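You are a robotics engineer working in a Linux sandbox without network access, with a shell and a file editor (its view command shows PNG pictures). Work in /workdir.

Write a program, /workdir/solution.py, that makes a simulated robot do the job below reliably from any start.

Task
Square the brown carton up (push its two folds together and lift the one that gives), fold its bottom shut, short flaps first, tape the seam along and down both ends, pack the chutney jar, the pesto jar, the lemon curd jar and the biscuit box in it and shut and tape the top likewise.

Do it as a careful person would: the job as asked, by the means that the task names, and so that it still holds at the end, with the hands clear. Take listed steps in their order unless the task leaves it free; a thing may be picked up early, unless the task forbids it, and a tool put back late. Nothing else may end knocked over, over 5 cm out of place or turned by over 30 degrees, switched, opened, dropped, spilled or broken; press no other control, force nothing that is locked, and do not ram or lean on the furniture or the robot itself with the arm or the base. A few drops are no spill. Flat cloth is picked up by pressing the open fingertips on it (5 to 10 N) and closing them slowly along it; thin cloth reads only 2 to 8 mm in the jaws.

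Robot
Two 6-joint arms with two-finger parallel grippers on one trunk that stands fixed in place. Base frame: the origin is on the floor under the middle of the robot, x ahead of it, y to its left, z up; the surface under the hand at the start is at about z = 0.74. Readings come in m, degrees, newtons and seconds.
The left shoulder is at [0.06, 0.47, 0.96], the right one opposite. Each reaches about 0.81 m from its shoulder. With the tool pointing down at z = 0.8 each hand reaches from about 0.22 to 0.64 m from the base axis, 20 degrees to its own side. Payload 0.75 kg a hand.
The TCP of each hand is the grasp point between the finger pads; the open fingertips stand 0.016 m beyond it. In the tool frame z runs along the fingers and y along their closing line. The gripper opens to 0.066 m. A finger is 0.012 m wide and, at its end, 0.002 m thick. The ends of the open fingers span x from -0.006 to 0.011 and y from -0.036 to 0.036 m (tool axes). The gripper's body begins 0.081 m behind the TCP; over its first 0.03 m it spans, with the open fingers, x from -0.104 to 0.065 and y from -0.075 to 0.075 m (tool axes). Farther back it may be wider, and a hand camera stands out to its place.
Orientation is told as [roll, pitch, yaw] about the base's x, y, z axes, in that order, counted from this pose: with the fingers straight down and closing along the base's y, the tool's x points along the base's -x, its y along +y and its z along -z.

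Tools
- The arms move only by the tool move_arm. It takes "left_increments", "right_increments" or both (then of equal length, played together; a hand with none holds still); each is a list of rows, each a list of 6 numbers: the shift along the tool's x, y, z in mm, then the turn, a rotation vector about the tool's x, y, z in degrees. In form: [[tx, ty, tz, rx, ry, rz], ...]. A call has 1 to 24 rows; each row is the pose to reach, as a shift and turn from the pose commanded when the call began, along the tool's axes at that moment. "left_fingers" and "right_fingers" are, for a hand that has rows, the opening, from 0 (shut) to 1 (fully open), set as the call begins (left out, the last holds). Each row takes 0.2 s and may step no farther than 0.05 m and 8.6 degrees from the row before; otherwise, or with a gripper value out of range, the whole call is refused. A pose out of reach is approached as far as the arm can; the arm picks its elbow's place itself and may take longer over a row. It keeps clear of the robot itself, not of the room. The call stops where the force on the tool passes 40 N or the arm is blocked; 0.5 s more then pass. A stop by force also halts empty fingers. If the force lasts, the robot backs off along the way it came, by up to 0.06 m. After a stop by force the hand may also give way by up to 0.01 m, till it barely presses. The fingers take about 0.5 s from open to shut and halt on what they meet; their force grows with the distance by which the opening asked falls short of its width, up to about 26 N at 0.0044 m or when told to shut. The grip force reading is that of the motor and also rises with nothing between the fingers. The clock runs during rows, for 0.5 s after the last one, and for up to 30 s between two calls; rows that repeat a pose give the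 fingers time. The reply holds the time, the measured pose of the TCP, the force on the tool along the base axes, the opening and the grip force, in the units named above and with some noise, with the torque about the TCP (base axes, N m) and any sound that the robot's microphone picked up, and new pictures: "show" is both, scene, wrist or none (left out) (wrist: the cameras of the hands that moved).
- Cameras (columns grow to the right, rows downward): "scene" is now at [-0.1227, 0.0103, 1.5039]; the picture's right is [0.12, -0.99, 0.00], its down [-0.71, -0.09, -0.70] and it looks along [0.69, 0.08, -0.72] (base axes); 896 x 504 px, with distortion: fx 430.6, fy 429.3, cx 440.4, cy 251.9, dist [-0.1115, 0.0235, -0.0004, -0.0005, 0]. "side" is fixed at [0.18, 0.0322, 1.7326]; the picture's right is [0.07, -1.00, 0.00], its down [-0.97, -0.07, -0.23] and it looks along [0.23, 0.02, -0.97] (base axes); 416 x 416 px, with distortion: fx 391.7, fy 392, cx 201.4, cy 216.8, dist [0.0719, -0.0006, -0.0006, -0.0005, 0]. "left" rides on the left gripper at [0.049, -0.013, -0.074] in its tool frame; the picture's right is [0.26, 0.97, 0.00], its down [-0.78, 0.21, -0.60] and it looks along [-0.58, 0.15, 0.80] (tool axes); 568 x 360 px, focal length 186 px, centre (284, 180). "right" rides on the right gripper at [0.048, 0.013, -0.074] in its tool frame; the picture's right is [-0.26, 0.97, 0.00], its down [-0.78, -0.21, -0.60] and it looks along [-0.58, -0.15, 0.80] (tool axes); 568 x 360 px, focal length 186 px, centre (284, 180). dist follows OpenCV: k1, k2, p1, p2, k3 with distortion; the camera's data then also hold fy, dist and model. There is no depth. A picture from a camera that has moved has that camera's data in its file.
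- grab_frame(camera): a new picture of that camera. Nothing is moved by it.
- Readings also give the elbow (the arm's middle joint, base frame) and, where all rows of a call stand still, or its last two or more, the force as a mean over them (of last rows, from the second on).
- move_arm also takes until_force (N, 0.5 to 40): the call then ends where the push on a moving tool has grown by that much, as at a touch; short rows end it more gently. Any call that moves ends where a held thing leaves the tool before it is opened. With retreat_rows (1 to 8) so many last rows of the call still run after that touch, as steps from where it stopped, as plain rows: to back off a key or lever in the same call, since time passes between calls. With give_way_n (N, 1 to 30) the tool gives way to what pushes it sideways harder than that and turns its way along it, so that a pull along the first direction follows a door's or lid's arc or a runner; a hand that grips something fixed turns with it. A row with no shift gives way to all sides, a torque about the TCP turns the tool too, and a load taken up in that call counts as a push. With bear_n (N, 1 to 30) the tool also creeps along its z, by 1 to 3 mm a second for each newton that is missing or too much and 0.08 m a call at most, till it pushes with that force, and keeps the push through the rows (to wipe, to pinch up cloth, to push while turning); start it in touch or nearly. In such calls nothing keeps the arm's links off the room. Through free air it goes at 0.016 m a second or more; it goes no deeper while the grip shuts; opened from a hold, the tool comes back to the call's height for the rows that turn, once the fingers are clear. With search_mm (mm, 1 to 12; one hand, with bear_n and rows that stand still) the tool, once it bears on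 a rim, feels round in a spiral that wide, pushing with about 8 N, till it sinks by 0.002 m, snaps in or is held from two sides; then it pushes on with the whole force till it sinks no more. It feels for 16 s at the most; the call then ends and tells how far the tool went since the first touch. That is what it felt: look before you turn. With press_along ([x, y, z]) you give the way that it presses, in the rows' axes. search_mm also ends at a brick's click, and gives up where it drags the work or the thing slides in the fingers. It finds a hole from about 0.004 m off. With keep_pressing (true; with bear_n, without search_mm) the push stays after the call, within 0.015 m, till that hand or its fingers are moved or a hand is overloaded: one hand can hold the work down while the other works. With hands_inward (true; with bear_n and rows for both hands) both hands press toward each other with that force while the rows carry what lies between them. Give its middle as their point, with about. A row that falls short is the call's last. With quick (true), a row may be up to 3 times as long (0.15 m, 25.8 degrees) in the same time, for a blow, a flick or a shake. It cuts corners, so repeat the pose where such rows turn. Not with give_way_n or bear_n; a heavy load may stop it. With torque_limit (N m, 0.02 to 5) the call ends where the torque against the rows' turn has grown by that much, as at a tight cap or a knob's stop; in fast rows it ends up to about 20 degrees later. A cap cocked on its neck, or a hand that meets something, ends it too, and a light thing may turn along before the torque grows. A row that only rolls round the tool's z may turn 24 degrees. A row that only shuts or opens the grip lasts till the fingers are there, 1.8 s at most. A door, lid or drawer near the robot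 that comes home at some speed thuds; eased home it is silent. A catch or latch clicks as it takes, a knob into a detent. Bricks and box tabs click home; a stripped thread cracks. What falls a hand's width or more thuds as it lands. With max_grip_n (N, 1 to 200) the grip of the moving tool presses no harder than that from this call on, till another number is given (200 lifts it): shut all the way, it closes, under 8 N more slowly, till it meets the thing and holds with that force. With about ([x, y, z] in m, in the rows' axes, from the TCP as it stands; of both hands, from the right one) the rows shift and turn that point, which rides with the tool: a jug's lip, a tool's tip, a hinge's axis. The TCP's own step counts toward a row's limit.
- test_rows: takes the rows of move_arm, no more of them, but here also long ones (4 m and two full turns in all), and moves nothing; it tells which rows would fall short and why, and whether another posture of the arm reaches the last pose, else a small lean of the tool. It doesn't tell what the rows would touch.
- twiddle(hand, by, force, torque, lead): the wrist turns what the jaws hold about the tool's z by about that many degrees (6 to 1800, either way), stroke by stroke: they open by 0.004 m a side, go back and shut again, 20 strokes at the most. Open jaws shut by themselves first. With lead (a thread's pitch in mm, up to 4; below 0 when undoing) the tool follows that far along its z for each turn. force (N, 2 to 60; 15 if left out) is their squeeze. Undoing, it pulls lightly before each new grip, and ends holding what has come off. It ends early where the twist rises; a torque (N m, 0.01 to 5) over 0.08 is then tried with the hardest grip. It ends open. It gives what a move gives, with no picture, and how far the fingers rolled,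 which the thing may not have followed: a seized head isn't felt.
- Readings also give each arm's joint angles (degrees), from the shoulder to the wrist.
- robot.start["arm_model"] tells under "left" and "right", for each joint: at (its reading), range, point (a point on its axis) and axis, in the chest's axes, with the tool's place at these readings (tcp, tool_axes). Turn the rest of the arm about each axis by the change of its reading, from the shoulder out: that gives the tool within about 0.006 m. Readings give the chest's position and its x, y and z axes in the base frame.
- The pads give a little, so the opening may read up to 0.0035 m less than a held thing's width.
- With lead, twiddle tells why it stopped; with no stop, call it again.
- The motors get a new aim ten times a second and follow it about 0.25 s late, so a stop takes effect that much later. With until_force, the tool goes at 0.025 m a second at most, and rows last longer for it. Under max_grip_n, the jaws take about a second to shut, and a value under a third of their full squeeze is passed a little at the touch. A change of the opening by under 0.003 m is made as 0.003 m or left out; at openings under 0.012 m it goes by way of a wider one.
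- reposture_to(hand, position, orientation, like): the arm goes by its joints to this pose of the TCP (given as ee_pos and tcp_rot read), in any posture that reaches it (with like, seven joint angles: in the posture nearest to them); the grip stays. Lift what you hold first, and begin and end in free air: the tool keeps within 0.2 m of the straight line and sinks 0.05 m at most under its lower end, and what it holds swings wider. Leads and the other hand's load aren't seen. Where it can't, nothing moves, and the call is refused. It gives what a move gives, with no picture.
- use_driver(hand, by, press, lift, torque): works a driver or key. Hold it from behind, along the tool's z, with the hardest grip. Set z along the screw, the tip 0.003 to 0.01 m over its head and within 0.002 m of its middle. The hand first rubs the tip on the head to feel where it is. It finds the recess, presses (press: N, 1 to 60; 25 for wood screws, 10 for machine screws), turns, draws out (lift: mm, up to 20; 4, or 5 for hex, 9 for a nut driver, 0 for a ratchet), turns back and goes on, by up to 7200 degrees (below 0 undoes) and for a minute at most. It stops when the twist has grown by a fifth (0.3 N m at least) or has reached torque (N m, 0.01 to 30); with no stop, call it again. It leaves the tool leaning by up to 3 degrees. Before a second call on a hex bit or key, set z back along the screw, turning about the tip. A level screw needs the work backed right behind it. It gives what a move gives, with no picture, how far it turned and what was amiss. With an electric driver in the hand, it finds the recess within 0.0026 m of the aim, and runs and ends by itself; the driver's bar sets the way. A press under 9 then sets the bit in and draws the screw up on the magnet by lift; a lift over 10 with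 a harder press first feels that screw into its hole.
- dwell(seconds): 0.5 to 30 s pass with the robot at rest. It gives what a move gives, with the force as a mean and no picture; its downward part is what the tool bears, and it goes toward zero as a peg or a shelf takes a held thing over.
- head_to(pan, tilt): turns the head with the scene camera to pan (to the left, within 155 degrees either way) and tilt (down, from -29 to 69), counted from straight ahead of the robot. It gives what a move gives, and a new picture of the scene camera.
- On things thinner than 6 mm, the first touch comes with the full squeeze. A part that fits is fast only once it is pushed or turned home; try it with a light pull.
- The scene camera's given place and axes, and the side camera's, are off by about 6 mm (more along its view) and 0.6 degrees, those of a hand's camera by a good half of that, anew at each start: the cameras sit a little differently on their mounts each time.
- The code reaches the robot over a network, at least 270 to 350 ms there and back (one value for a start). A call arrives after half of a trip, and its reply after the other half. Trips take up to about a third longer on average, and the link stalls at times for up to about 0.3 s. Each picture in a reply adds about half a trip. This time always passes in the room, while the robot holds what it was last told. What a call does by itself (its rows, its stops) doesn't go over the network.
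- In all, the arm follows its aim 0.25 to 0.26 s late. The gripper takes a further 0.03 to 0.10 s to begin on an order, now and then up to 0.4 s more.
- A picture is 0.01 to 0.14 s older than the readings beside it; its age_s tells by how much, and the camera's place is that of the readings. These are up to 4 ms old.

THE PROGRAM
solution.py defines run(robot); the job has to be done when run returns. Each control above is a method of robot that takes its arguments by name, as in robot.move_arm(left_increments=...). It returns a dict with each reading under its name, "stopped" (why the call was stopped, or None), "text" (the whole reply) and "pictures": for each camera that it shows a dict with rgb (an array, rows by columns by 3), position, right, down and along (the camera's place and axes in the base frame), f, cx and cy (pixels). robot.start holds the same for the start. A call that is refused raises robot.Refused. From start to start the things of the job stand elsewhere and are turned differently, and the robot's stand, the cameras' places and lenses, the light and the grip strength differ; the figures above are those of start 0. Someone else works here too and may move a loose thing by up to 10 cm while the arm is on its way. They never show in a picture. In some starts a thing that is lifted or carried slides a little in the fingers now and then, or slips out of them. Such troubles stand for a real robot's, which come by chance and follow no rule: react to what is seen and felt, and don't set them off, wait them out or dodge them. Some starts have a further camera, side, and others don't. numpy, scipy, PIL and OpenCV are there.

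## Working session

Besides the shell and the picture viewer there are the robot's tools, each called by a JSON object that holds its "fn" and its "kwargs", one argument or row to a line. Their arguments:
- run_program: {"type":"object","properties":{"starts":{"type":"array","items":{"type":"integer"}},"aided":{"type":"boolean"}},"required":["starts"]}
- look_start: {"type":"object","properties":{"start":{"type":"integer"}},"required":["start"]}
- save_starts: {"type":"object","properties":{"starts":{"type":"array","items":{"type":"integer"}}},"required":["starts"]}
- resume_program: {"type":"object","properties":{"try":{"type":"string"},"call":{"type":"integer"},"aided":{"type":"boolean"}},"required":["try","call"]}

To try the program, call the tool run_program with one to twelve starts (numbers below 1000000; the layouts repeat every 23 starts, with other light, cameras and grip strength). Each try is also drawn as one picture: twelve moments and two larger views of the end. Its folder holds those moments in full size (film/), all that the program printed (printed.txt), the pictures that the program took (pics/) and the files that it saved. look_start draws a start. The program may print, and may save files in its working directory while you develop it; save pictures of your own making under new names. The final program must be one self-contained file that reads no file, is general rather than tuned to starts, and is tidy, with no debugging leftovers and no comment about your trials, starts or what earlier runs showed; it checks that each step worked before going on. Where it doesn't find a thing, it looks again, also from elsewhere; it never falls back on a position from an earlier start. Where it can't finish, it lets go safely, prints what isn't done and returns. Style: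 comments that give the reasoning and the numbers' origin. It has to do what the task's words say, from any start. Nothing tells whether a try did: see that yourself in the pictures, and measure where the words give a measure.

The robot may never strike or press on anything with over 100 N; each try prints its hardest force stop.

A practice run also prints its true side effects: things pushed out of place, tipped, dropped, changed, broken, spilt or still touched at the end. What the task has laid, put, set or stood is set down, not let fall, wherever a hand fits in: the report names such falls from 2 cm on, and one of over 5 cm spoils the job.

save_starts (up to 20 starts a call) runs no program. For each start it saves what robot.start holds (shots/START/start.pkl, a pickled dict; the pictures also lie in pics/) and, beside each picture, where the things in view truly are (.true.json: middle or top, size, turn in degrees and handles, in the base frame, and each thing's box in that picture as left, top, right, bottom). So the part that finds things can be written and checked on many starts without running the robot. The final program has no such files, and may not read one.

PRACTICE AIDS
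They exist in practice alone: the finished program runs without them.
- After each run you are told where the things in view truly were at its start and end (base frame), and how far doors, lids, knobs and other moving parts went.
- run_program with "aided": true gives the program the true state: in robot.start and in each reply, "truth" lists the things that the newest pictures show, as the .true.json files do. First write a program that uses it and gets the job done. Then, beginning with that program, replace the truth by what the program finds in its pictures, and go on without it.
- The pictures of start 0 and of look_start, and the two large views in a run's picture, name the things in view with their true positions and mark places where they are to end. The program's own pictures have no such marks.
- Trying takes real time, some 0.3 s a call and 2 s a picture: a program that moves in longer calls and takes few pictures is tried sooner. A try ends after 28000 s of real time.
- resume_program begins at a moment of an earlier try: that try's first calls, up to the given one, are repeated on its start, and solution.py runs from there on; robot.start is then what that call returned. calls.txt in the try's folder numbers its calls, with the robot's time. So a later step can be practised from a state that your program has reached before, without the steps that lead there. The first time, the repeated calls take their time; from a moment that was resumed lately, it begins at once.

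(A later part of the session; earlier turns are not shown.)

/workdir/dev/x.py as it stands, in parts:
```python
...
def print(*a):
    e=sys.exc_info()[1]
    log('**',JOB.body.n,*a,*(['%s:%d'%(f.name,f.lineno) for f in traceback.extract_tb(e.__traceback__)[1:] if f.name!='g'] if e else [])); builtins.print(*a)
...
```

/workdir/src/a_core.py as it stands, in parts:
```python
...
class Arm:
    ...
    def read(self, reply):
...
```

{"fn": "run_program", "kwargs": {
  "starts": [122,138,129,57],
  "aided": true
}}

```text
start 122: the program ran to its end; ended at 724 s after 453 calls; force stops 0; side effects: none; picture: runs/131_start122/film.png
truly, at the start (base frame, m): chutney jar middle [0.46, 0.131, 0.778], turned -90.0 degrees; brown carton inside top [0.426, -0.19, 0.818], turned -85.0 degrees; pesto jar middle [0.539, 0.142, 0.778], turned -81.0 degrees; lemon curd jar middle [0.619, 0.154, 0.778], turned -72.0 degrees; biscuit box middle [0.698, 0.165, 0.774], turned -82.0 degrees; brown carton left bottom flap middle [0.384, -0.169, 0.748], turned to 0.0 degrees (shut 90.0, open 0.0); brown carton front bottom flap middle [0.382, -0.194, 0.742], turned to 0.0 degrees (shut 90.0, open 0.0); brown carton left wall middle [0.468, -0.161, 0.748], turned to 2.0 degrees (shut 90.0, open 0.0); brown carton back bottom flap middle [0.394, -0.343, 0.751], turned to 0.0 degrees (shut 90.0, open 0.0); brown carton left top flap middle [0.553, -0.154, 0.748], turned to 0.0 degrees (shut 90.0, open 0.0); brown carton back wall middle [0.483, -0.336, 0.751], turned to 178.0 degrees (shut 90.0, open 0.0); brown carton front top flap middle [0.559, -0.179, 0.742], turned to 0.0 degrees (shut 90.0, open 0.0)
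truly, at the end (base frame, m): chutney jar middle [0.46, 0.131, 0.778], turned -90.0 degrees; brown carton inside top [0.396, -0.107, 0.911], turned 148.0 degrees; pesto jar middle [0.539, 0.142, 0.778], turned -81.0 degrees; lemon curd jar middle [0.619, 0.154, 0.778], turned -72.0 degrees; biscuit box middle [0.698, 0.165, 0.774], turned -82.0 degrees; brown carton back bottom flap middle [0.37, -0.136, 0.917], turned to 90.2 degrees (shut 90.0, open 0.0); brown carton back wall middle [0.349, -0.168, 0.866], turned to 92.5 degrees (shut 90.0, open 0.0); brown carton left bottom flap middle [0.448, -0.138, 0.913], turned to 90.0 degrees (shut 90.0, open 0.0); brown carton right bottom flap middle [0.338, -0.072, 0.913], turned to 90.0 degrees (shut 90.0, open 0.0); brown carton front bottom flap middle [0.416, -0.074, 0.917], turned to 90.3 degrees (shut 90.0, open 0.0); brown carton left wall middle [0.479, -0.16, 0.866], turned to 87.5 degrees (shut 90.0, open 0.0); brown carton right wall middle [0.307, -0.051, 0.866], turned to 87.5 degrees (shut 90.0, open 0.0); brown carton back top flap middle [0.35, -0.168, 0.778], turned to 1.1 degrees (shut 90.0, open 0.0); brown carton left top flap middle [0.48, -0.16, 0.782], turned to -1.2 degrees (shut 90.0, open 0.0); brown carton front top flap middle [0.437, -0.042, 0.778], turned to 0.4 degrees (shut 90.0, open 0.0); red tape gun middle [0.491, -0.499, 0.769], turned -2.0 degrees
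truly, parts that move: brown carton left bottom flap turns from 90 (shut) to 0 (open) degrees: 0 at the start, -1.7 to 97.6 on the way, 90 at the end; brown carton front bottom flap turns from 90 (shut) to 0 (open) degrees: 0 at the start, -55.7 to 90.3 on the way, 90.3 at the end; brown carton left wall turns from 90 (shut) to 0 (open) degrees: 2 at the start, 2 to 135 on the way, 87.5 at the end; brown carton back bottom flap turns from 90 (shut) to 0 (open) degrees: 0 at the start, -14.2 to 90.3 on the way, 90.2 at the end; brown carton left top flap turns from 90 (shut) to 0 (open) degrees: 0 at the start, -1.4 to 0 on the way, -1.2 at the end; brown carton back wall turns from 90 (shut) to 0 (open) degrees: 178 at the start, 45 to 178 on the way, 92.5 at the end; brown carton front top flap turns from 90 (shut) to 0 (open) degrees: 0 at the start, -1.7 to 2.8 on the way, 0.4 at the end; brown carton back top flap turns from 90 (shut) to 0 (open) degrees: 0 at the start, -1.1 to 4.6 on the way, 1.1 at the end
ALL DONE

start 138: the program ran to its end; ended at 1233 s after 784 calls; force stops 0; side effects: none; picture: runs/131_start138/film.png
truly, at the start (base frame, m): brown carton middle [0.358, 0.006, 0.742], turned -72.0 degrees; chutney jar middle [0.684, 0.192, 0.778], turned 73.0 degrees; brown carton inside top [0.316, -0.008, 0.818], turned -72.0 degrees; pesto jar middle [0.605, 0.204, 0.778], turned 82.0 degrees; lemon curd jar middle [0.526, 0.217, 0.778], turned 91.0 degrees; biscuit box middle [0.447, 0.229, 0.774], turned 81.0 degrees; brown carton left bottom flap middle [0.27, 0.004, 0.748], turned to 0.0 degrees (shut 90.0, open 0.0); brown carton front bottom flap middle [0.274, -0.021, 0.742], turned to 0.0 degrees (shut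 90.0, open 0.0); brown carton left wall middle [0.351, 0.03, 0.748], turned to 2.0 degrees (shut 90.0, open 0.0); brown carton back bottom flap middle [0.319, -0.164, 0.751], turned to 0.0 degrees (shut 90.0, open 0.0); pantry tray middle [0.558, 0.212, 0.746], turned 81.0 degrees; brown carton back wall middle [0.404, -0.137, 0.751], turned to 178.0 degrees (shut 90.0, open 0.0); brown carton left top flap middle [0.432, 0.055, 0.748], turned to 0.0 degrees (shut 90.0, open 0.0); brown carton front top flap middle [0.443, 0.033, 0.742], turned to 0.0 degrees (shut 90.0, open 0.0); yellow napkin middle [0.421, 0.549, 0.742], its own corners [[0.6, 0.373, 0.74], [0.601, 0.726, 0.74], [0.24, 0.723, 0.74], [0.24, 0.374, 0.74]], 100% lying open; brown carton back top flap middle [0.488, -0.11, 0.751], turned to 0.0 degrees (shut 90.0, open 0.0)
truly, at the end (base frame, m): chutney jar middle [0.684, 0.192, 0.778], turned 73.0 degrees; brown carton inside top [0.368, -0.114, 0.911], turned 148.0 degrees; pesto jar middle [0.605, 0.204, 0.778], turned 82.0 degrees; lemon curd jar middle [0.526, 0.217, 0.778], turned 91.0 degrees; biscuit box middle [0.447, 0.229, 0.774], turned 81.0 degrees; brown carton back bottom flap middle [0.342, -0.143, 0.917], turned to 90.2 degrees (shut 90.0, open 0.0); brown carton back wall middle [0.322, -0.175, 0.866], turned to 92.6 degrees (shut 90.0, open 0.0); brown carton left bottom flap middle [0.42, -0.145, 0.913], turned to 90.0 degrees (shut 90.0, open 0.0); brown carton right bottom flap middle [0.311, -0.079, 0.913], turned to 90.0 degrees (shut 90.0, open 0.0); brown carton front bottom flap middle [0.389, -0.081, 0.917], turned to 90.3 degrees (shut 90.0, open 0.0); brown carton left wall middle [0.451, -0.167, 0.866], turned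 to 87.4 degrees (shut 90.0, open 0.0); brown carton right wall middle [0.279, -0.058, 0.866], turned to 87.4 degrees (shut 90.0, open 0.0); brown carton back top flap middle [0.322, -0.175, 0.778], turned to 0.4 degrees (shut 90.0, open 0.0); brown carton left top flap middle [0.452, -0.167, 0.782], turned to -1.0 degrees (shut 90.0, open 0.0); brown carton front top flap middle [0.409, -0.049, 0.778], turned to 0.5 degrees (shut 90.0, open 0.0); pantry tray middle [0.558, 0.212, 0.746], turned 81.0 degrees
truly, parts that move: brown carton left bottom flap turns from 90 (shut) to 0 (open) degrees: 0 at the start, -1.6 to 96.5 on the way, 90 at the end; brown carton front bottom flap turns from 90 (shut) to 0 (open) degrees: 0 at the start, -56.2 to 90.3 on the way, 90.3 at the end; brown carton left wall turns from 90 (shut) to 0 (open) degrees: 2 at the start, 2 to 135 on the way, 87.4 at the end; brown carton back bottom flap turns from 90 (shut) to 0 (open) degrees: 0 at the start, -14.1 to 90.3 on the way, 90.2 at the end; brown carton back wall turns from 90 (shut) to 0 (open) degrees: 178 at the start, 45 to 178 on the way, 92.6 at the end; brown carton left top flap turns from 90 (shut) to 0 (open) degrees: 0 at the start, -1.2 to 0 on the way, -1 at the end; brown carton front top flap turns from 90 (shut) to 0 (open) degrees: 0 at the start, -4.1 to 4.1 on the way, 0.5 at the end; brown carton back top flap turns from 90 (shut) to 0 (open) degrees: 0 at the start, -0.9 to 5.1 on the way, 0.4 at the end
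While shutting and taping the bottom: the tape does not cover the seam and both ends.
While shutting and taping the bottom: the tape does not cover the seam and both ends.
ALL DONE

start 129: the program ran to its end; ended at 714 s after 449 calls; force stops 0; side effects: none; picture: runs/131_start129/film.png
truly, at the start (base frame, m): brown carton middle [0.448, -0.103, 0.742], turned -62.0 degrees; chutney jar middle [0.353, 0.166, 0.778], turned -107.0 degrees; brown carton inside top [0.409, -0.124, 0.818], turned -62.0 degrees; pesto jar middle [0.432, 0.153, 0.778], turned -98.0 degrees; lemon curd jar middle [0.511, 0.14, 0.778], turned -89.0 degrees; biscuit box middle [0.59, 0.127, 0.774], turned -99.0 degrees; brown carton left bottom flap middle [0.362, -0.121, 0.748], turned to 0.0 degrees (shut 90.0, open 0.0); brown carton front bottom flap middle [0.37, -0.145, 0.742], turned to 0.0 degrees (shut 90.0, open 0.0); brown carton back bottom flap middle [0.441, -0.277, 0.751], turned to 0.0 degrees (shut 90.0, open 0.0); brown carton left wall middle [0.436, -0.081, 0.748], turned to 2.0 degrees (shut 90.0, open 0.0); brown carton back wall middle [0.519, -0.235, 0.751], turned to 178.0 degrees (shut 90.0, open 0.0); brown carton left top flap middle [0.511, -0.041, 0.748], turned to 0.0 degrees (shut 90.0, open 0.0); brown carton front top flap middle [0.527, -0.061, 0.742], turned to 0.0 degrees (shut 90.0, open 0.0); brown carton back top flap middle [0.598, -0.193, 0.751], turned to 0.0 degrees (shut 90.0, open 0.0); pantry tray middle [0.479, 0.145, 0.746], turned -99.0 degrees; red tape gun middle [0.528, -0.477, 0.769], turned -7.0 degrees
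truly, at the end (base frame, m): brown carton middle [0.406, -0.038, 0.866], turned 148.0 degrees; chutney jar middle [0.353, 0.166, 0.778], turned -107.0 degrees; brown carton inside top [0.365, -0.103, 0.911], turned 148.0 degrees; pesto jar middle [0.432, 0.153, 0.778], turned -98.0 degrees; lemon curd jar middle [0.511, 0.14, 0.778], turned -89.0 degrees; biscuit box middle [0.59, 0.127, 0.774], turned -99.0 degrees; brown carton back bottom flap middle [0.34, -0.133, 0.917], turned to 90.2 degrees (shut 90.0, open 0.0); brown carton back wall middle [0.319, -0.165, 0.866], turned to 92.4 degrees (shut 90.0, open 0.0); brown carton left bottom flap middle [0.418, -0.134, 0.913], turned to 90.0 degrees (shut 90.0, open 0.0); brown carton right bottom flap middle [0.308, -0.069, 0.913], turned to 90.0 degrees (shut 90.0, open 0.0); brown carton front bottom flap middle [0.386, -0.071, 0.917], turned to 90.3 degrees (shut 90.0, open 0.0); brown carton left wall middle [0.449, -0.156, 0.866], turned to 87.6 degrees (shut 90.0, open 0.0); brown carton right wall middle [0.276, -0.048, 0.866], turned to 87.6 degrees (shut 90.0, open 0.0); brown carton back top flap middle [0.32, -0.165, 0.778], turned to 0.2 degrees (shut 90.0, open 0.0); brown carton left top flap middle [0.45, -0.156, 0.782], turned to -1.2 degrees (shut 90.0, open 0.0); brown carton front top flap middle [0.406, -0.039, 0.778], turned to 1.5 degrees (shut 90.0, open 0.0)
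truly, parts that move: brown carton left bottom flap turns from 90 (shut) to 0 (open) degrees: 0 at the start, -1.3 to 98.8 on the way, 90 at the end; brown carton front bottom flap turns from 90 (shut) to 0 (open) degrees: 0 at the start, -56.4 to 90.3 on the way, 90.3 at the end; brown carton back bottom flap turns from 90 (shut) to 0 (open) degrees: 0 at the start, -14.9 to 90.3 on the way, 90.2 at the end; brown carton left wall turns from 90 (shut) to 0 (open) degrees: 2 at the start, 2 to 135 on the way, 87.6 at the end; brown carton back wall turns from 90 (shut) to 0 (open) degrees: 178 at the start, 45 to 178 on the way, 92.4 at the end; brown carton left top flap turns from 90 (shut) to 0 (open) degrees: 0 at the start, -1.3 to 0 on the way, -1.2 at the end; brown carton front top flap turns from 90 (shut) to 0 (open) degrees: 0 at the start, -2.4 to 4.2 on the way, 1.5 at the end; brown carton back top flap turns from 90 (shut) to 0 (open) degrees: 0 at the start, -0.6 to 5.7 on the way, 0.2 at the end
ALL DONE

start 57: the program ran to its end; ended at 786 s after 487 calls; force stops 0; side effects: none; picture: runs/131_start57/film.png
truly, at the start (base frame, m): brown carton middle [0.383, -0.242, 0.742], turned -79.0 degrees; chutney jar middle [0.519, 0.029, 0.778], turned 49.0 degrees; brown carton inside top [0.339, -0.25, 0.818], turned -79.0 degrees; pesto jar middle [0.452, 0.073, 0.778], turned 58.0 degrees; lemon curd jar middle [0.385, 0.117, 0.778], turned 67.0 degrees; biscuit box middle [0.319, 0.161, 0.774], turned 57.0 degrees; pantry tray middle [0.412, 0.1, 0.746], turned 57.0 degrees; brown carton back wall middle [0.41, -0.389, 0.751], turned to 178.0 degrees (shut 90.0, open 0.0); brown carton back top flap middle [0.498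, -0.373, 0.751], turned to 0.0 degrees (shut 90.0, open 0.0); brown carton back bottom flap middle [0.323, -0.406, 0.751], turned to 0.0 degrees (shut 90.0, open 0.0); brown carton left wall middle [0.378, -0.217, 0.748], turned to 2.0 degrees (shut 90.0, open 0.0); brown carton front top flap middle [0.47, -0.226, 0.742], turned to 0.0 degrees (shut 90.0, open 0.0); brown carton left top flap middle [0.462, -0.202, 0.748], turned to 0.0 degrees (shut 90.0, open 0.0); brown carton front bottom flap middle [0.296, -0.258, 0.742], turned to 0.0 degrees (shut 90.0, open 0.0); brown carton left bottom flap middle [0.295, -0.233, 0.748], turned to 0.0 degrees (shut 90.0, open 0.0); red tape gun middle [0.468, -0.591, 0.769], turned 21.0 degrees
truly, at the end (base frame, m): brown carton middle [0.414, -0.045, 0.866], turned 149.0 degrees; chutney jar middle [0.522, 0.036, 0.778], turned 50.0 degrees; brown carton inside top [0.374, -0.111, 0.911], turned 149.0 degrees; pesto jar middle [0.455, 0.079, 0.778], turned 59.0 degrees; lemon curd jar middle [0.387, 0.121, 0.778], turned 68.0 degrees; biscuit box middle [0.319, 0.164, 0.774], turned 58.0 degrees; brown carton back bottom flap middle [0.348, -0.141, 0.917], turned to 90.2 degrees (shut 90.0, open 0.0); brown carton back wall middle [0.328, -0.173, 0.866], turned to 92.6 degrees (shut 90.0, open 0.0); brown carton left bottom flap middle [0.426, -0.141, 0.913], turned to 89.9 degrees (shut 90.0, open 0.0); brown carton right bottom flap middle [0.316, -0.077, 0.913], turned to 89.9 degrees (shut 90.0, open 0.0); brown carton front bottom flap middle [0.394, -0.078, 0.917], turned to 90.2 degrees (shut 90.0, open 0.0); brown carton left wall middle [0.458, -0.163, 0.866], turned to 87.4 degrees (shut 90.0, open 0.0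); brown carton right wall middle [0.284, -0.056, 0.866], turned to 87.4 degrees (shut 90.0, open 0.0); brown carton back top flap middle [0.329, -0.172, 0.778], turned to 1.5 degrees (shut 90.0, open 0.0); brown carton left top flap middle [0.458, -0.163, 0.782], turned to -1.2 degrees (shut 90.0, open 0.0); brown carton front top flap middle [0.413, -0.046, 0.778], turned to 0.6 degrees (shut 90.0, open 0.0)
truly, parts that move: brown carton back wall turns from 90 (shut) to 0 (open) degrees: 178 at the start, 45 to 178 on the way, 92.6 at the end; brown carton back top flap turns from 90 (shut) to 0 (open) degrees: 0 at the start, -0.8 to 3.7 on the way, 1.5 at the end; brown carton back bottom flap turns from 90 (shut) to 0 (open) degrees: 0 at the start, -14.6 to 90.3 on the way, 90.2 at the end; brown carton left wall turns from 90 (shut) to 0 (open) degrees: 2 at the start, 2 to 135 on the way, 87.4 at the end; brown carton front top flap turns from 90 (shut) to 0 (open) degrees: 0 at the start, -1.8 to 3.3 on the way, 0.6 at the end; brown carton left top flap turns from 90 (shut) to 0 (open) degrees: 0 at the start, -1.4 to 0 on the way, -1.2 at the end; brown carton front bottom flap turns from 90 (shut) to 0 (open) degrees: 0 at the start, -56.9 to 90.3 on the way, 90.2 at the end; brown carton left bottom flap turns from 90 (shut) to 0 (open) degrees: 0 at the start, -2.8 to 96.8 on the way, 89.9 at the end
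ALL DONE
```

```bash
cd /workdir && W=150 ./L 131 '\*\*|== ' | grep -v "let_go\|get_ready\|lift_tube\|square_up"; n=$(grep "== fold_right_flap " runs/131_start122/log.txt | awk '{print $4}'); W=200 ./TR 131_start122 $n $((n+48))
```

```text
---- 131_start122
== fold_flaps call 206 t 338
== fold_short_flaps call 232 t 379
== fold_left_flap call 251 t 408
== fold_right_flap call 270 t 434
== take_gun call 322 t 498
== lay_tape call 339 t 541
== check_tape call 446 t 710
** 451 ALL DONE
== end call 451 t 720
---- 131_start129
== fold_flaps call 211 t 349
== fold_short_flaps call 237 t 390
== fold_left_flap call 255 t 418
== fold_right_flap call 274 t 442
== take_gun call 326 t 506
== lay_tape call 341 t 536
== check_tape call 442 t 701
** 447 ALL DONE
== end call 447 t 710
---- 131_start138
== fold_flaps call 207 t 340
== fold_short_flaps call 233 t 381
== fold_left_flap call 252 t 411
== fold_right_flap call 271 t 436
== take_gun call 323 t 501
== lay_tape call 338 t 531
== check_tape call 459 t 716
** 464 While shutting and taping the bottom: the tape does not cover the seam and both ends. seal:2018
== check_tape' call 471 t 732
== fold_flaps' call 476 t 744
== take_gun' call 483 t 754
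== lay_tape' call 498 t 784
== check_tape'' call 617 t 967
** 622 While shutting and taping the bottom: the tape does not cover the seam and both ends. seal:2018
== check_tape''' call 629 t 982
== fold_flaps'' call 634 t 994
== take_gun'' call 641 t 1004
== lay_tape'' call 656 t 1035
== check_tape'''' call 777 t 1219
** 782 ALL DONE
== end call 782 t 1229
---- 131_start57
== fold_flaps call 231 t 382
== fold_short_flaps call 257 t 422
== fold_left_flap call 276 t 452
== fold_right_flap call 295 t 476
== take_gun call 347 t 540
== lay_tape call 380 t 608
== check_tape call 480 t 773
** 485 ALL DONE
== end call 485 t 782
21:56

270 fold_left_flap:1636 l(405 -85 920) lag(-3 -2 -8) F(-9 10 11)
271 fold_right_flap:1642 r(331 -189 1033) lag(-1 0 -1) F(6 6 2) T (391 -106 866) yaw 147 c87 u(90 90 -4 90)
273 take_flaps:1487 r(375 -187 1015) lag(-1 2 1) F(-8 -5 -3) g52.9
275 take_flaps:1489 r(370 -191 996) lag(-1 2 0) F(7 6 1) g52.9
276 take_flaps:1489 r(368 -189 996) lag(1 1 1) F(4 2 1) g52.9
277 take_flaps:1490 r(360 -181 948) lag(1 0 -1) F(1 0 3) g52.9
278 take_flaps:1491 r(359 -182 948) lag(1 1 -1) F(-2 -1 -2) g52.9
279 take_flaps:1491 r(360 -182 949) lag(1 0 -2) F(-2 -2 1) g2.3
280 loosen:1517 r(357 -187 948) lag(-0 -0 -2) F(-8 -7 4) g2.3 T (392 -104 866) yaw 147 c87 u(90 90 -14 90)
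282 leave_flaps:1499 r(357 -187 948) lag(-0 -0 -2) F(-2 -2 2) g2.3
283 leave_flaps:1499 r(358 -186 948) lag(-1 -1 -2) F(3 2 2) g46.5
284 leave_flaps:1500 r(359 -208 1005) lag(0 1 -2) F(0 0 -5) g46.5
287 fold_right_flap:1653 r(354 -215 1018) lag(1 -0 0) F(6 3 0) T (392 -105 866) yaw 147 c87 u(90 90 -14 90)
289 fold_right_flap:1654 r(356 -216 968) lag(-1 1 1) F(1 -1 3) T (392 -105 866) yaw 147 c87 u(90 90 -14 90)
291 fold_right_flap:1654 r(355 -215 967) lag(-0 0 1) F(2 2 1) T (392 -105 866) yaw 147 c87 u(90 90 -14 90)
293 fold_right_flap:1655 r(363 -199 974) lag(0 -3 -4) F(-6 -4 -2) T (392 -105 866) yaw 147 c87 u(90 90 -10 90)
295 fold_right_flap:1655 r(370 -189 976) lag(1 -0 -2) F(-7 -5 -1) T (392 -105 866) yaw 147 c87 u(90 90 2 90)
297 fold_right_flap:1655 r(380 -175 974) lag(0 -0 -1) F(-8 -6 0) T (392 -105 866) yaw 147 c87 u(90 90 17 90)
299 fold_right_flap:1655 r(388 -165 969) lag(0 2 -1) F(-7 -7 2) T (393 -104 866) yaw 147 c87 u(90 90 29 90)
301 fold_right_flap:1655 r(395 -154 960) lag(0 1 -0) F(-7 -7 2) T (393 -104 866) yaw 147 c87 u(90 90 45 90)
304 fold_right_flap:1659 r(401 -145 947) lag(-0 1 1) F(-7 -7 3) T (393 -104 866) yaw 147 c87 u(90 90 62 90)
306 fold_right_flap:1659 r(405 -139 933) lag(-0 1 1) F(-5 -4 5) T (393 -104 866) yaw 147 c87 u(90 90 77 90)
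308 fold_right_flap:1659 r(406 -137 920) lag(-0 2 -2) F(-2 -4 11) T (393 -103 866) yaw 147 c87 u(90 90 90 90)
310 fold_right_flap:1659 r(407 -136 919) lag(-1 1 -5) F(-0 -3 18) T (394 -103 866) yaw 147 c87 u(90 90 90 90)
313 hold_seam:1680 l(424 -51 982) lag(-1 -2 -1) F(0 -1 -5)
314 hold_seam:1681 l(388 -29 1012) lag(2 -2 -1) F(10 -8 2)
315 hold_seam:1683 l(352 -50 1002) lag(1 2 0) F(6 -11 1)
316 hold_seam:1684 l(351 -50 971) lag(1 -0 1) F(-0 -0 3)
317 hold_seam:1684 l(350 -51 971) lag(2 1 1) F(-4 8 -2)
318 hold_seam:1685 l(341 -69 930) lag(-1 -1 -2) F(-1 2 11)
```

```bash
cd /workdir && cat TT; W=200 ./TT 131_start138 338 459; grep -n "heard" runs/131_start138/log.txt | sed -n 1,60p | cut -c1-60 | tr '\n' ';'
```

```text
#!/bin/bash
# TT run from to : compact tape trace with sounds
python3 - "$@" <<'P'
import sys,re
run,a,b=sys.argv[1],int(sys.argv[2]),int(sys.argv[3])
heard={int(m[1]):m[2] for m in re.finditer(r'\[(\d+)\] heard: ([^\n]*)',open('/workdir/runs/%s/log.txt'%run).read())}
L=open('/workdir/runs/%s/trace.txt'%run).read().split('\n')
for i,l in enumerate(L):
    if not l or l[0]==' ': continue
    n=int(l.split()[0])
    if not a<=n<=b or ' r(' not in l: continue
    t=L[i+1] if L[i+1].startswith(' ') else ''
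    m=re.search(r'T \((\d+ -?\d+) \d+\) yaw (-?\d+).*roller(\(.*?\)) read(\(.*?\)) goal(\(.*?\)) phi (\S+)',t)
    r=l[l.index(' r('):]
    print(n,l.split()[1].split(':')[1][-2:],re.search(r'F\(.*?\) g[\d.]+',r)[0],'lz',re.search(r'lag\(\S+ \S+ (\S+)\)',r)[1],'C %s %s T%s R%s G%s p%s'%m.groups() if m else r[:20],heard.get(n,'').replace('rip','r').replace(', ',''))
P
340 06 F(10 -1 -5) g21.9 lz 60 C 364 -102 147 T(-257 197 -73) R(-259 202 -71) G(-146 129 20) p86 
342 06 F(10 -1 -4) g21.9 lz 6 C 364 -102 147 T(-148 126 16) R(-145 133 14) G(-146 129 20) p113 
345 26 F(-12 -0 -6) g21.9 lz 5 C 364 -102 147 T(-145 5 -45) R(-140 -0 -43) G(-140 -1 -38) p124 
347 27 F(15 0 -5) g21.9 lz 8 C 364 -102 147 T(-135 6 -47) R(-131 -0 -46) G(-130 -1 -38) p125 
349 27 F(15 0 -4) g21.9 lz 1 C 364 -102 147 T(-132 7 -41) R(-129 -1 -39) G(-130 -1 -38) p125 
351 30 F(13 1 -4) g21.9 lz 1 C 364 -102 147 T(-131 7 -40) R(-128 -0 -39) G(-128 -1 -38) p125 
353 32 F(16 -2 -3) g22.0 lz 2 C 364 -102 147 T(-117 6 -47) R(-106 1 -39) G(-112 -1 -38) p122 
355 30 F(-11 -0 -6) g22.0 lz 1 C 364 -102 147 T(-140 9 -41) R(-132 3 -35) G(-128 -1 -34) p123 
357 32 F(17 -2 -4) g22.6 lz 1 C 364 -102 147 T(-117 5 -47) R(-100 0 -33) G(-112 -1 -34) p120 r
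359 30 F(-12 1 -6) g22.0 lz -0 C 364 -102 147 T(-142 10 -30) R(-132 2 -21) G(-128 -1 -21) p122 
361 32 F(17 -2 -4) g22.4 lz 2 C 364 -102 147 T(-117 9 -36) R(-103 2 -23) G(-112 -1 -21) p121 
363 30 F(-11 -0 -7) g22.0 lz 1 C 364 -102 147 T(-142 12 -29) R(-132 3 -19) G(-128 -1 -17) p122 
365 32 F(18 -1 -4) g23.0 lz 1 C 364 -102 147 T(-116 9 -33) R(-99 -0 -16) G(-112 -1 -17) p120 
367 30 F(-12 -1 -6) g22.0 lz -1 C 364 -102 147 T(-139 16 -22) R(-131 2 -12) G(-128 -1 -12) p122 
369 32 F(19 -1 -3) g23.4 lz 3 C 364 -102 147 T(-117 14 -35) R(-97 1 -14) G(-112 -1 -12) p119 r
371 30 F(-13 -0 -7) g22.0 lz 1 C 364 -102 147 T(-138 18 -16) R(-131 4 -4) G(-128 -1 -2) p122 
373 32 F(17 -2 -4) g22.2 lz 2 C 364 -102 147 T(-115 16 -18) R(-106 -0 -4) G(-112 -1 -2) p122 
375 30 F(-13 0 -7) g22.0 lz 1 C 364 -102 147 T(-141 18 -12) R(-132 1 1) G(-128 -1 2) p121 
377 32 F(17 -2 -3) g23.0 lz 3 C 364 -102 147 T(-117 16 -22) R(-100 0 -0) G(-112 -1 2) p119 
379 30 F(-12 -0 -7) g22.0 lz 1 C 364 -102 147 T(-139 22 -9) R(-133 2 5) G(-128 -1 7) p121 
381 32 F(18 -1 -2) g23.6 lz 4 C 364 -102 147 T(-117 22 -22) R(-95 1 5) G(-112 -1 7) p117 
383 35 F(-12 -0 -6) g21.9 lz 2 C 364 -102 147 T(-135 35 -17) R(-129 4 -0) G(-125 -1 2) p122 
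385 36 F(10 2 -2) g21.9 lz 24 C 364 -102 147 T(-115 31 2) R(-107 0 13) G(-85 -0 24) p99 
387 36 F(-0 -0 -8) g21.9 lz 1 C 364 -102 147 T(-88 28 17) R(-84 0 23) G(-85 -0 24) p84 
390 38 F(7 6 2) g21.9 lz 2 C 364 -102 147 T(-85 -1 13) R(-84 2 22) G(-85 -0 24) p86 
392 38 F(5 3 -4) g21.9 lz 2 C 364 -102 147 T(-87 -0 14) R(-85 0 22) G(-85 -0 24) p85 
394 40 F(8 5 2) g21.9 lz -1 C 364 -102 147 T(-88 -3 14) R(-86 -0 22) G(-85 -0 21) p84 
396 40 F(8 4 2) g21.9 lz -4 C 364 -102 147 T(-87 -3 14) R(-86 -2 22) G(-85 -0 18) p84 
398 43 F(5 3 2) g21.9 lz -3 C 364 -102 147 T(-88 -1 13) R(-86 -2 22) G(-85 -0 19) p84 snapr
400 49 F(-0 -0 6) g21.9 lz -1 C 364 -102 147 T(0 -1 14) R(-6 -2 20) G(-5 -0 19) p103 rr
412 63 F(4 4 9) g21.9 lz -47 C 363 -104 147 T(38 -3 14) R(36 -4 21) G(95 -2 8) p81 rr
414 63 F(1 -7 0) g23.0 lz -16 C 363 -104 147 T(42 -3 13) R(65 -2 9) G(95 -2 8) p49 
416 63 F(2 -7 -2) g23.0 lz 3 C 363 -104 147 T(70 -1 12) R(91 0 6) G(95 -2 8) p41 rr
418 64 F(2 -10 -6) g22.0 lz 6 C 363 -104 147 T(134 -5 -14) R(135 1 -1) G(130 -2 10) p38 r
420 68 F(3 -8 -2) g22.0 lz 6 C 363 -104 147 T(132 -7 -20) R(137 -0 -10) G(135 -2 0) p20 
422 70 F(-5 12 -8) g24.3 lz 7 C 363 -104 147 T(120 18 -48) R(109 -0 -13) G(111 -2 -2) p28 
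424 70 F(-2 2 -2) g24.3 lz 4 C 363 -104 147 T(121 19 -52) R(107 -0 -15) G(111 -2 -7) p28 
426 70 F(-2 -1 -2) g24.3 lz 5 C 363 -104 147 T(121 20 -58) R(107 0 -20) G(111 -2 -12) p28 
428 70 F(-2 -1 -2) g24.3 lz 6 C 363 -104 147 T(121 20 -63) R(107 0 -25) G(111 -2 -17) p28 
430 70 F(-3 1 -1) g24.5 lz 3 C 363 -104 147 T(121 20 -66) R(107 0 -28) G(111 -2 -22) p28 
432 70 F(-2 2 -1) g24.5 lz 3 C 363 -104 147 T(119 19 -71) R(106 0 -33) G(111 -2 -27) p28 
434 70 F(-3 3 -2) g24.5 lz 3 C 363 -104 147 T(120 20 -79) R(106 0 -39) G(111 -2 -32) p29 
436 70 F(-5 2 -1) g24.5 lz 4 C 363 -104 147 T(120 20 -84) R(105 1 -45) G(111 -2 -37) p29 
438 73 F(-5 11 -8) g24.5 lz 7 C 363 -104 147 T(121 22 -91) R(103 1 -54) G(113 -2 -45) p33 
440 74 F(-4 7 -4) g24.5 lz 2 C 363 -104 147 T(143 25 -65) R(112 -2 -47) G(115 -2 -45) p66 
442 75 F(-0 2 -6) g23.2 lz 4 C 363 -104 147 T(161 -10 40) R(147 0 55) G(145 -1 60) p67 
444 76 F(-2 6 0) g22.8 lz 3 C 363 -104 147 T(162 187 90) R(148 201 106) G(144 199 110) p67 snap
450 76 F(4 2 -3) g22.8 lz 3  r(368 -526 1021) la 
451 76 F(3 0 -1) g22.8 lz 2  r(280 -692 1022) la 
452 77 F(-7 1 -6) g22.4 lz -66  r(490 -728 945) lag 
453 77 F(-4 0 -4) g22.4 lz -1  r(657 -570 852) lag 
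454 79 F(3 -1 2) g21.9 lz -2  r(481 -495 754) lag 
455 80 F(-1 -0 -2) g21.9 lz -1  r(481 -495 753) lag 
456 80 F(0 1 -1) g65.9 lz -1  r(481 -494 753) lag 
457 82 F(0 -0 -4) g65.9 lz -1  r(483 -491 903) lag 
458 83 F(2 1 -2) g65.9 lz 25  r(344 -289 1040) la 
459 83 F(0 -0 -4) g65.9 lz -1  r(299 -269 1067) la 
45:  [357] heard: rip;46:  [369] heard: rip;48:  [398] heard: snap, rip;49:  [400] heard: rip, rip;50:  [412] heard: rip, rip;51:  [416] heard: rip, rip;52:  [418] heard: rip;53:  [444] heard: snap;73:  [517] heard: rip;74:  [529] heard: rip;76:  [556] heard: snap, rip;77:  [558] heard: rip, rip;78:  [570] heard: rip, rip;79:  [574] heard: rip, rip;80:  [576] heard: rip;81:  [596] heard: snap;101:  [675] heard: rip;102:  [687] heard: rip;104:  [714] heard: rip;105:  [718] heard: rip;106:  [720] heard: rip;107:  [730] heard: rip, rip;108:  [734] heard: rip, rip;109:  [736] heard: rip;110:  [740] heard: rip;111:  [760] heard: snap;
```

```bash
cd /workdir && cat TU | head -30; for r in 122 129 57; do echo "== $r"; a=$(grep "== lay_tape " runs/131_start$r/log.txt | awk '{print $4}'); ./TT 131_start$r $a $((a+105)) | grep -E "^[0-9]+ (32|64|68|70|73|74) " | cut -c1-130 | sed -E 's/ C [0-9]+ -?[0-9]+ [0-9]+//'; done; echo == 138 third; ./TT 131_start138 656 760 | grep -E "^[0-9]+ (32|63|64|68|70|73|74) " | sed -E 's/ C [0-9]+ -?[0-9]+ [0-9]+//'
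```

```text
#!/bin/bash
# TU run : per pass, top part of the tape trace
python3 - "$@" <<'P'
import sys,re,glob
for d in sorted(glob.glob('/workdir/runs/%s*/'%sys.argv[1])):
    L=open(d+'trace.txt').read().split('\n'); rows=[]; last=-99
    heard={int(m[1]):m[2] for m in re.finditer(r'\[(\d+)\] heard: ([^\n]*)',open(d+'log.txt').read())}
    for i,l in enumerate(L[:-1]):
        m=re.search(r'roller\((.*?)\) read\((.*?)\) goal\((.*?)\) phi (\S+)',L[i+1])
        if m and l[:1].isdigit() and ' r(' in l:
            n=int(l.split()[0]); T,R,G=([int(x) for x in m[k].split()] for k in(1,2,3))
            if n-last>30: rows.append([])
            r=l[l.index(' r('):]; F=re.search(r'F\((.*?)\)',r)[1].split()
            h=heard.get(n,'').replace('rip','r').replace('snap','S').replace(', ','')
            last=n; rows[-1].append((n,T,R,G,int(F[2]),h,m[4],re.search(r'u\((.*?)\)',L[i+1])[1]))
    for r in rows:
        o=d.split('/')[-2][9:]+' #%d '%r[0][0]
        k=[i for i,x in enumerate(r) if abs(x[3][0]+5)<4]
        if not k: continue
        k=k[0]
        o+='wall '+''.join(x[5] or '-' for x in r[:k] if -116<x[3][0]<-108)+' over '+''.join(x[5] for x in r[:k] if x[3][0]>-100)
        for x in r[k-1:k+1]: o+=' | a%d s%d z%d R%d G%d F%d p%s %s'%(*x[1],x[2][2],x[3][2],x[4],x[6],x[5])
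        o+=' u '+r[k][7]+' | '+' '.join('%d,%d:%s'%(x[1][0],x[1][2],x[5]) for x in r[k+1:] if x[5])
        print(o)
P
== 122
354 32 F(18 -2 -3) g21.9 lz 2 T(-116 2 -39) R(-107 0 -39) G(-112 0 -38) p119 r
358 32 F(17 -1 -4) g21.9 lz 5 T(-117 1 -27) R(-106 -1 -26) G(-112 0 -21) p118 r
362 32 F(19 -1 -2) g21.9 lz 3 T(-117 1 -7) R(-104 -1 -5) G(-112 0 -2) p118 r
405 64 F(2 -10 -5) g21.6 lz 4 T(136 -1 2) R(136 3 2) G(131 0 10) p35 
407 68 F(3 -10 -3) g21.6 lz 3 T(138 -1 -7) R(137 3 -7) G(136 0 -0) p17 
409 70 F(-7 15 -6) g21.9 lz 4 T(118 -1 -17) R(114 2 -11) G(112 0 -2) p19 r
411 70 F(-4 3 -1) g21.9 lz 3 T(117 -1 -20) R(114 1 -13) G(112 0 -7) p19 
413 70 F(-4 2 -0) g21.9 lz 2 T(117 -0 -23) R(114 1 -18) G(112 0 -12) p19 r
415 70 F(-4 2 -0) g21.9 lz 2 T(116 -1 -28) R(114 1 -23) G(112 0 -17) p19 
417 70 F(-5 4 -1) g21.9 lz 2 T(117 -0 -36) R(113 1 -29) G(112 0 -22) p20 
419 70 F(-5 3 -0) g21.9 lz 2 T(116 1 -40) R(113 2 -33) G(112 0 -27) p19 
421 70 F(-5 4 -1) g21.9 lz 2 T(118 0 -45) R(113 2 -38) G(112 0 -32) p19 r
423 70 F(-4 3 -0) g21.9 lz 2 T(116 1 -49) R(113 2 -43) G(112 0 -37) p19 
425 73 F(-7 13 -8) g21.9 lz 4 T(117 0 -56) R(113 2 -51) G(114 0 -45) p24 
427 74 F(-4 4 -9) g22.1 lz 5 T(121 -4 -53) R(113 1 -51) G(116 -1 -45) p60 snap
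== 129
356 32 F(17 -2 -4) g21.8 lz 3 T(-115 3 -46) R(-109 1 -41) G(-112 1 -38) p124 r
360 32 F(15 -2 -5) g21.8 lz 3 T(-115 0 -30) R(-108 1 -24) G(-112 1 -21) p123 r
364 32 F(17 -3 -3) g21.8 lz 4 T(-116 1 -13) R(-107 2 -6) G(-112 1 -2) p123 r
403 64 F(2 -11 -6) g21.7 lz 6 T(135 0 -5) R(136 6 0) G(130 3 10) p35 r
405 68 F(2 -6 -2) g21.7 lz 3 T(138 -0 -14) R(137 4 -8) G(135 3 0) p18 
407 70 F(-7 14 -7) g21.8 lz 4 T(117 -1 -20) R(116 2 -10) G(112 1 -2) p19 r
409 70 F(-6 2 -2) g21.8 lz 3 T(117 -1 -24) R(115 2 -14) G(112 1 -7) p19 r
411 70 F(-5 3 -1) g21.8 lz 3 T(116 0 -29) R(115 2 -19) G(112 1 -12) p19 
413 70 F(-3 -2 -2) g21.8 lz 6 T(117 1 -36) R(115 2 -26) G(112 1 -17) p19 
415 70 F(-4 2 -2) g21.8 lz 3 T(118 1 -41) R(115 2 -28) G(112 1 -22) p19 
417 70 F(-4 3 -1) g21.8 lz 3 T(117 0 -44) R(115 2 -34) G(112 1 -27) p19 r
419 70 F(-3 2 -1) g21.8 lz 3 T(117 2 -51) R(114 2 -39) G(112 1 -32) p19 
421 73 F(-6 13 -7) g21.8 lz 5 T(117 1 -57) R(114 3 -47) G(114 1 -40) p24 
423 74 F(-3 7 -7) g22.1 lz 5 T(122 -1 -54) R(113 3 -46) G(116 1 -40) p59 snap
== 57
395 32 F(18 -2 -4) g21.7 lz 1 T(-118 -1 -46) R(-111 -1 -39) G(-113 -1 -38) p121 r
399 32 F(18 -1 -3) g21.7 lz 4 T(-117 -1 -33) R(-109 -1 -25) G(-113 -1 -21) p121 r
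403 32 F(19 -1 -3) g22.0 lz 3 T(-117 1 -14) R(-108 -1 -6) G(-113 -1 -2) p120 r
442 64 F(3 -12 -6) g21.7 lz 6 T(130 -3 -3) R(132 3 1) G(128 -1 10) p35 r
444 68 F(4 -11 -3) g21.7 lz 5 T(134 -4 -11) R(136 0 -8) G(133 -1 0) p17 
446 70 F(-8 17 -6) g21.7 lz 6 T(118 -11 -20) R(117 -6 -11) G(112 -7 -2) p19 r
448 70 F(-4 4 -1) g21.7 lz 4 T(117 -10 -22) R(116 -6 -15) G(112 -7 -7) p19 r
450 70 F(-4 1 -1) g21.7 lz 5 T(118 -10 -29) R(116 -6 -19) G(112 -7 -12) p19 
452 70 F(-4 2 -1) g21.7 lz 5 T(116 -9 -32) R(116 -6 -24) G(112 -7 -17) p19 
454 70 F(-5 3 -1) g21.7 lz 4 T(116 -12 -36) R(116 -7 -29) G(112 -7 -22) p19 
456 70 F(-6 4 -0) g21.7 lz 3 T(116 -11 -42) R(116 -7 -33) G(112 -7 -27) p19 r
458 70 F(-4 1 -1) g21.7 lz 5 T(116 -11 -49) R(116 -7 -40) G(112 -7 -32) p19 
460 73 F(-8 14 -7) g21.7 lz 6 T(118 -10 -58) R(115 -5 -48) G(114 -7 -40) p24 
462 74 F(-3 3 -9) g22.0 lz 6 T(121 -13 -53) R(113 -4 -45) G(116 -8 -40) p59 snap
== 138 third
671 32 F(15 -2 -4) g22.0 lz 1 T(-115 -0 -44) R(-106 -2 -38) G(-112 -0 -38) p122 
675 32 F(17 -2 -4) g22.6 lz -0 T(-115 -1 -44) R(-99 -2 -32) G(-112 -0 -34) p119 r
679 32 F(16 -1 -3) g22.2 lz 4 T(-115 2 -34) R(-102 -2 -24) G(-112 -0 -21) p120 
683 32 F(15 -2 -4) g22.6 lz 5 T(-116 3 -37) R(-97 -1 -20) G(-112 -0 -17) p118 
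687 32 F(16 -2 -4) g23.2 lz 7 T(-116 5 -36) R(-95 -0 -16) G(-112 -0 -12) p118 r
691 32 F(16 -1 -3) g22.2 lz 6 T(-116 7 -23) R(-103 -0 -8) G(-112 -0 -2) p119 
695 32 F(17 -2 -3) g22.8 lz 5 T(-116 8 -20) R(-98 0 -1) G(-112 -0 2) p118 
699 32 F(17 -1 -2) g23.4 lz 5 T(-116 10 -20) R(-95 -0 4) G(-112 -0 7) p117 
730 63 F(3 5 9) g21.9 lz -48 T(32 -1 13) R(34 2 21) G(94 4 8) p80 rr
732 63 F(0 -6 2) g23.0 lz -16 T(42 0 11) R(65 4 10) G(94 4 8) p50 
734 63 F(1 -7 0) g23.0 lz 3 T(70 2 11) R(91 6 7) G(94 4 8) p41 rr
736 64 F(2 -10 -5) g22.0 lz 5 T(133 -0 -14) R(134 8 0) G(129 4 10) p38 r
738 68 F(2 -9 -3) g22.0 lz 4 T(132 -3 -23) R(136 6 -8) G(134 4 0) p21 
740 70 F(-7 13 -8) g23.9 lz 5 T(116 5 -44) R(111 6 -12) G(110 4 -2) p26 r
742 70 F(-4 -2 -1) g23.9 lz 3 T(116 5 -47) R(110 6 -15) G(110 4 -7) p26 
744 70 F(-3 0 -1) g23.9 lz 2 T(116 5 -52) R(110 6 -19) G(110 4 -12) p26 
746 70 F(-3 -1 -2) g23.9 lz 2 T(116 5 -56) R(110 6 -23) G(110 4 -17) p26 
748 70 F(-4 1 -2) g23.9 lz 2 T(117 5 -62) R(110 6 -28) G(110 4 -22) p27 
750 70 F(-4 1 -2) g23.9 lz 2 T(116 6 -65) R(110 6 -33) G(110 4 -27) p26 
752 70 F(-4 3 -0) g23.9 lz 2 T(118 5 -72) R(110 6 -39) G(110 4 -32) p27 
754 70 F(-4 3 -0) g23.9 lz 2 T(116 6 -76) R(110 5 -45) G(110 4 -37) p26 
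756 73 F(-5 13 -8) g23.9 lz 6 T(117 9 -87) R(108 7 -54) G(112 4 -45) p31 
758 74 F(-3 3 -5) g23.9 lz -1 T(135 10 -63) R(112 4 -43) G(114 4 -45) p64 
```

```bash
cd /workdir && sed -n 334,338p runs/131_start138/calls.txt | cut -c1-300; for r in 138 122 129 57; do a=$(grep "== lay_tape " runs/131_start$r/log.txt | awk '{print $4}'); W=260 ./TR 131_start$r $((a-8)) $((a+5)) | sed -E 's/T \(.*\| //'; done; ls runs/131_start138/pics | head -5; python3 -c "
import json,glob
f=sorted(glob.glob('/workdir/runs/131_start138/pics/*.json'))[5]; print(f); print(open(f).read()[:600])"
```

```text
334 527.7 s move_arm
335 528.7 s move_arm
336 530.6 s move_arm
337 530.9 s grab_frame
338 531.5 s grab_frame

330 take_gun:1753 r(480 -494 750) lag(0 1 1) F(0 1 3)
331 take_gun:1753 r(479 -494 749) lag(1 1 1) F(0 1 1)
332 take_gun:1754 r(480 -494 750) lag(0 1 0) F(-3 -0 -1)
333 take_gun:1754 r(481 -492 750) lag(-1 -0 0) F(-2 1 -0) g21.9
334 take_gun:1759 r(520 -504 968) lag(-1 2 3) F(2 -0 -9) g21.9
335 take_gun:1763 r(520 -504 968) lag(-1 2 2) F(0 -1 -5) g21.9
336 take_gun:1763 r(520 -504 968) lag(-1 2 2) F(2 -1 -3) g21.9
340 lay_tape:1906 r(475 -416 844) lag(-3 27 60) F(10 -1 -5) g21.9 roller(-257 197 -73) read(-259 202 -71) goal(-146 129 20) phi 86 86 113 tool(1 0 -5) seat 50.8 -11.1
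342 lay_tape:1906 r(418 -296 929) lag(0 1 6) F(10 -1 -4) g21.9 roller(-148 126 16) read(-145 133 14) goal(-146 129 20) phi 113 113 113 tool(-1 3 -7) seat 51.6 -11.0

331 take_gun:1753 r(434 -514 751) lag(-0 -0 -1) F(0 0 3)
332 take_gun:1753 r(434 -514 750) lag(-1 -0 0) F(4 -0 1)
333 take_gun:1754 r(435 -514 750) lag(-1 -0 0) F(-0 0 -1)
334 take_gun:1754 r(435 -514 750) lag(-1 0 -0) F(-2 1 0) g23.2
335 take_gun:1759 r(472 -521 966) lag(1 1 4) F(3 0 -9) g21.9
336 take_gun:1763 r(472 -521 966) lag(1 1 4) F(0 -1 -4) g21.9
337 take_gun:1763 r(472 -521 966) lag(1 1 4) F(0 0 -5) g21.6
341 lay_tape:1906 r(448 -239 968) lag(18 50 75) F(-7 1 -7) g21.6 roller(-134 80 48) read(-119 83 52) goal(-145 130 20) phi 148 149 113 tool(-7 -5 -13) seat 49.9 -10.4
343 lay_tape:1906 r(442 -299 933) lag(-0 3 3) F(-7 2 -7) g21.6 roller(-152 126 22) read(-146 136 17) goal(-145 130 20) phi 114 113 113 tool(-4 5 -11) seat 50.8 -9.9

333 take_gun:1753 r(478 -492 749) lag(0 0 1) F(2 -0 2)
334 take_gun:1753 r(478 -492 749) lag(1 0 1) F(-2 -0 0)
335 take_gun:1754 r(477 -492 749) lag(1 0 1) F(0 0 -2)
336 take_gun:1754 r(478 -491 749) lag(0 -0 1) F(-0 -0 -0) g22.0
337 take_gun:1759 r(517 -499 967) lag(0 2 3) F(1 -1 -8) g21.8
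338 take_gun:1763 r(518 -497 968) lag(0 1 2) F(6 -1 -4) g21.8
339 take_gun:1763 r(518 -497 968) lag(-0 0 2) F(6 -1 -3) g21.7
343 lay_tape:1906 r(489 -430 838) lag(-4 30 66) F(10 -1 -4) g21.7 roller(-275 202 -79) read(-276 209 -77) goal(-144 131 20) phi 82 81 113 tool(1 2 -7) seat 50.4 -10.5
345 lay_tape:1906 r(415 -298 929) lag(2 3 6) F(10 -2 -4) g21.7 roller(-146 132 14) read(-142 138 14) goal(-144 131 20) phi 113 113 113 tool(-0 4 -6) seat 49.8 -10.6

372 take_gun:1753 r(463 -680 750) lag(1 0 -0) F(1 -1 3)
373 take_gun:1753 r(464 -679 750) lag(0 0 0) F(-6 4 2)
374 take_gun:1754 r(464 -679 750) lag(0 -1 0) F(-1 1 -0)
375 take_gun:1754 r(465 -679 751) lag(-1 -1 -0) F(2 -1 -0) g22.0
376 take_gun:1759 r(497 -656 967) lag(1 -2 4) F(1 -0 -10) g22.0
377 take_gun:1763 r(496 -657 967) lag(1 -1 3) F(2 -0 -5) g22.0
378 take_gun:1763 r(496 -657 967) lag(1 -0 3) F(-1 -0 -6) g21.7
382 lay_tape:1906 r(400 -308 947) lag(-13 60 47) F(9 -2 -3) g21.7 roller(-147 136 22) read(-132 154 32) goal(-145 130 20) phi 133 136 113 tool(0 4 -25) seat 53.5 -11.0
384 lay_tape:1906 r(422 -296 930) lag(1 0 5) F(10 -1 -2) g21.7 roller(-145 111 18) read(-144 132 15) goal(-145 130 20) phi 114 113 113 tool(2 3 -21) seat 53.2 -10.4
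000_left.json
000_left.png
000_right.json
000_right.png
000_scene.json
/workdir/runs/131_start138/pics/005_scene.json
{"position": [-0.1286, -0.0069, 1.4949], "right": [-0.0874, -0.9962, 0.0], "down": [-0.7847, 0.0688, -0.616], "along": [0.6136, -0.0538, -0.7878], "f": 381.3, "cx": 440.4, "cy": 251.9, "fy": 380.2, "dist": [-0.1115, 0.0235, -0.0004, -0.0005, 0], "model": "radial", "age_s": 0.04}
```

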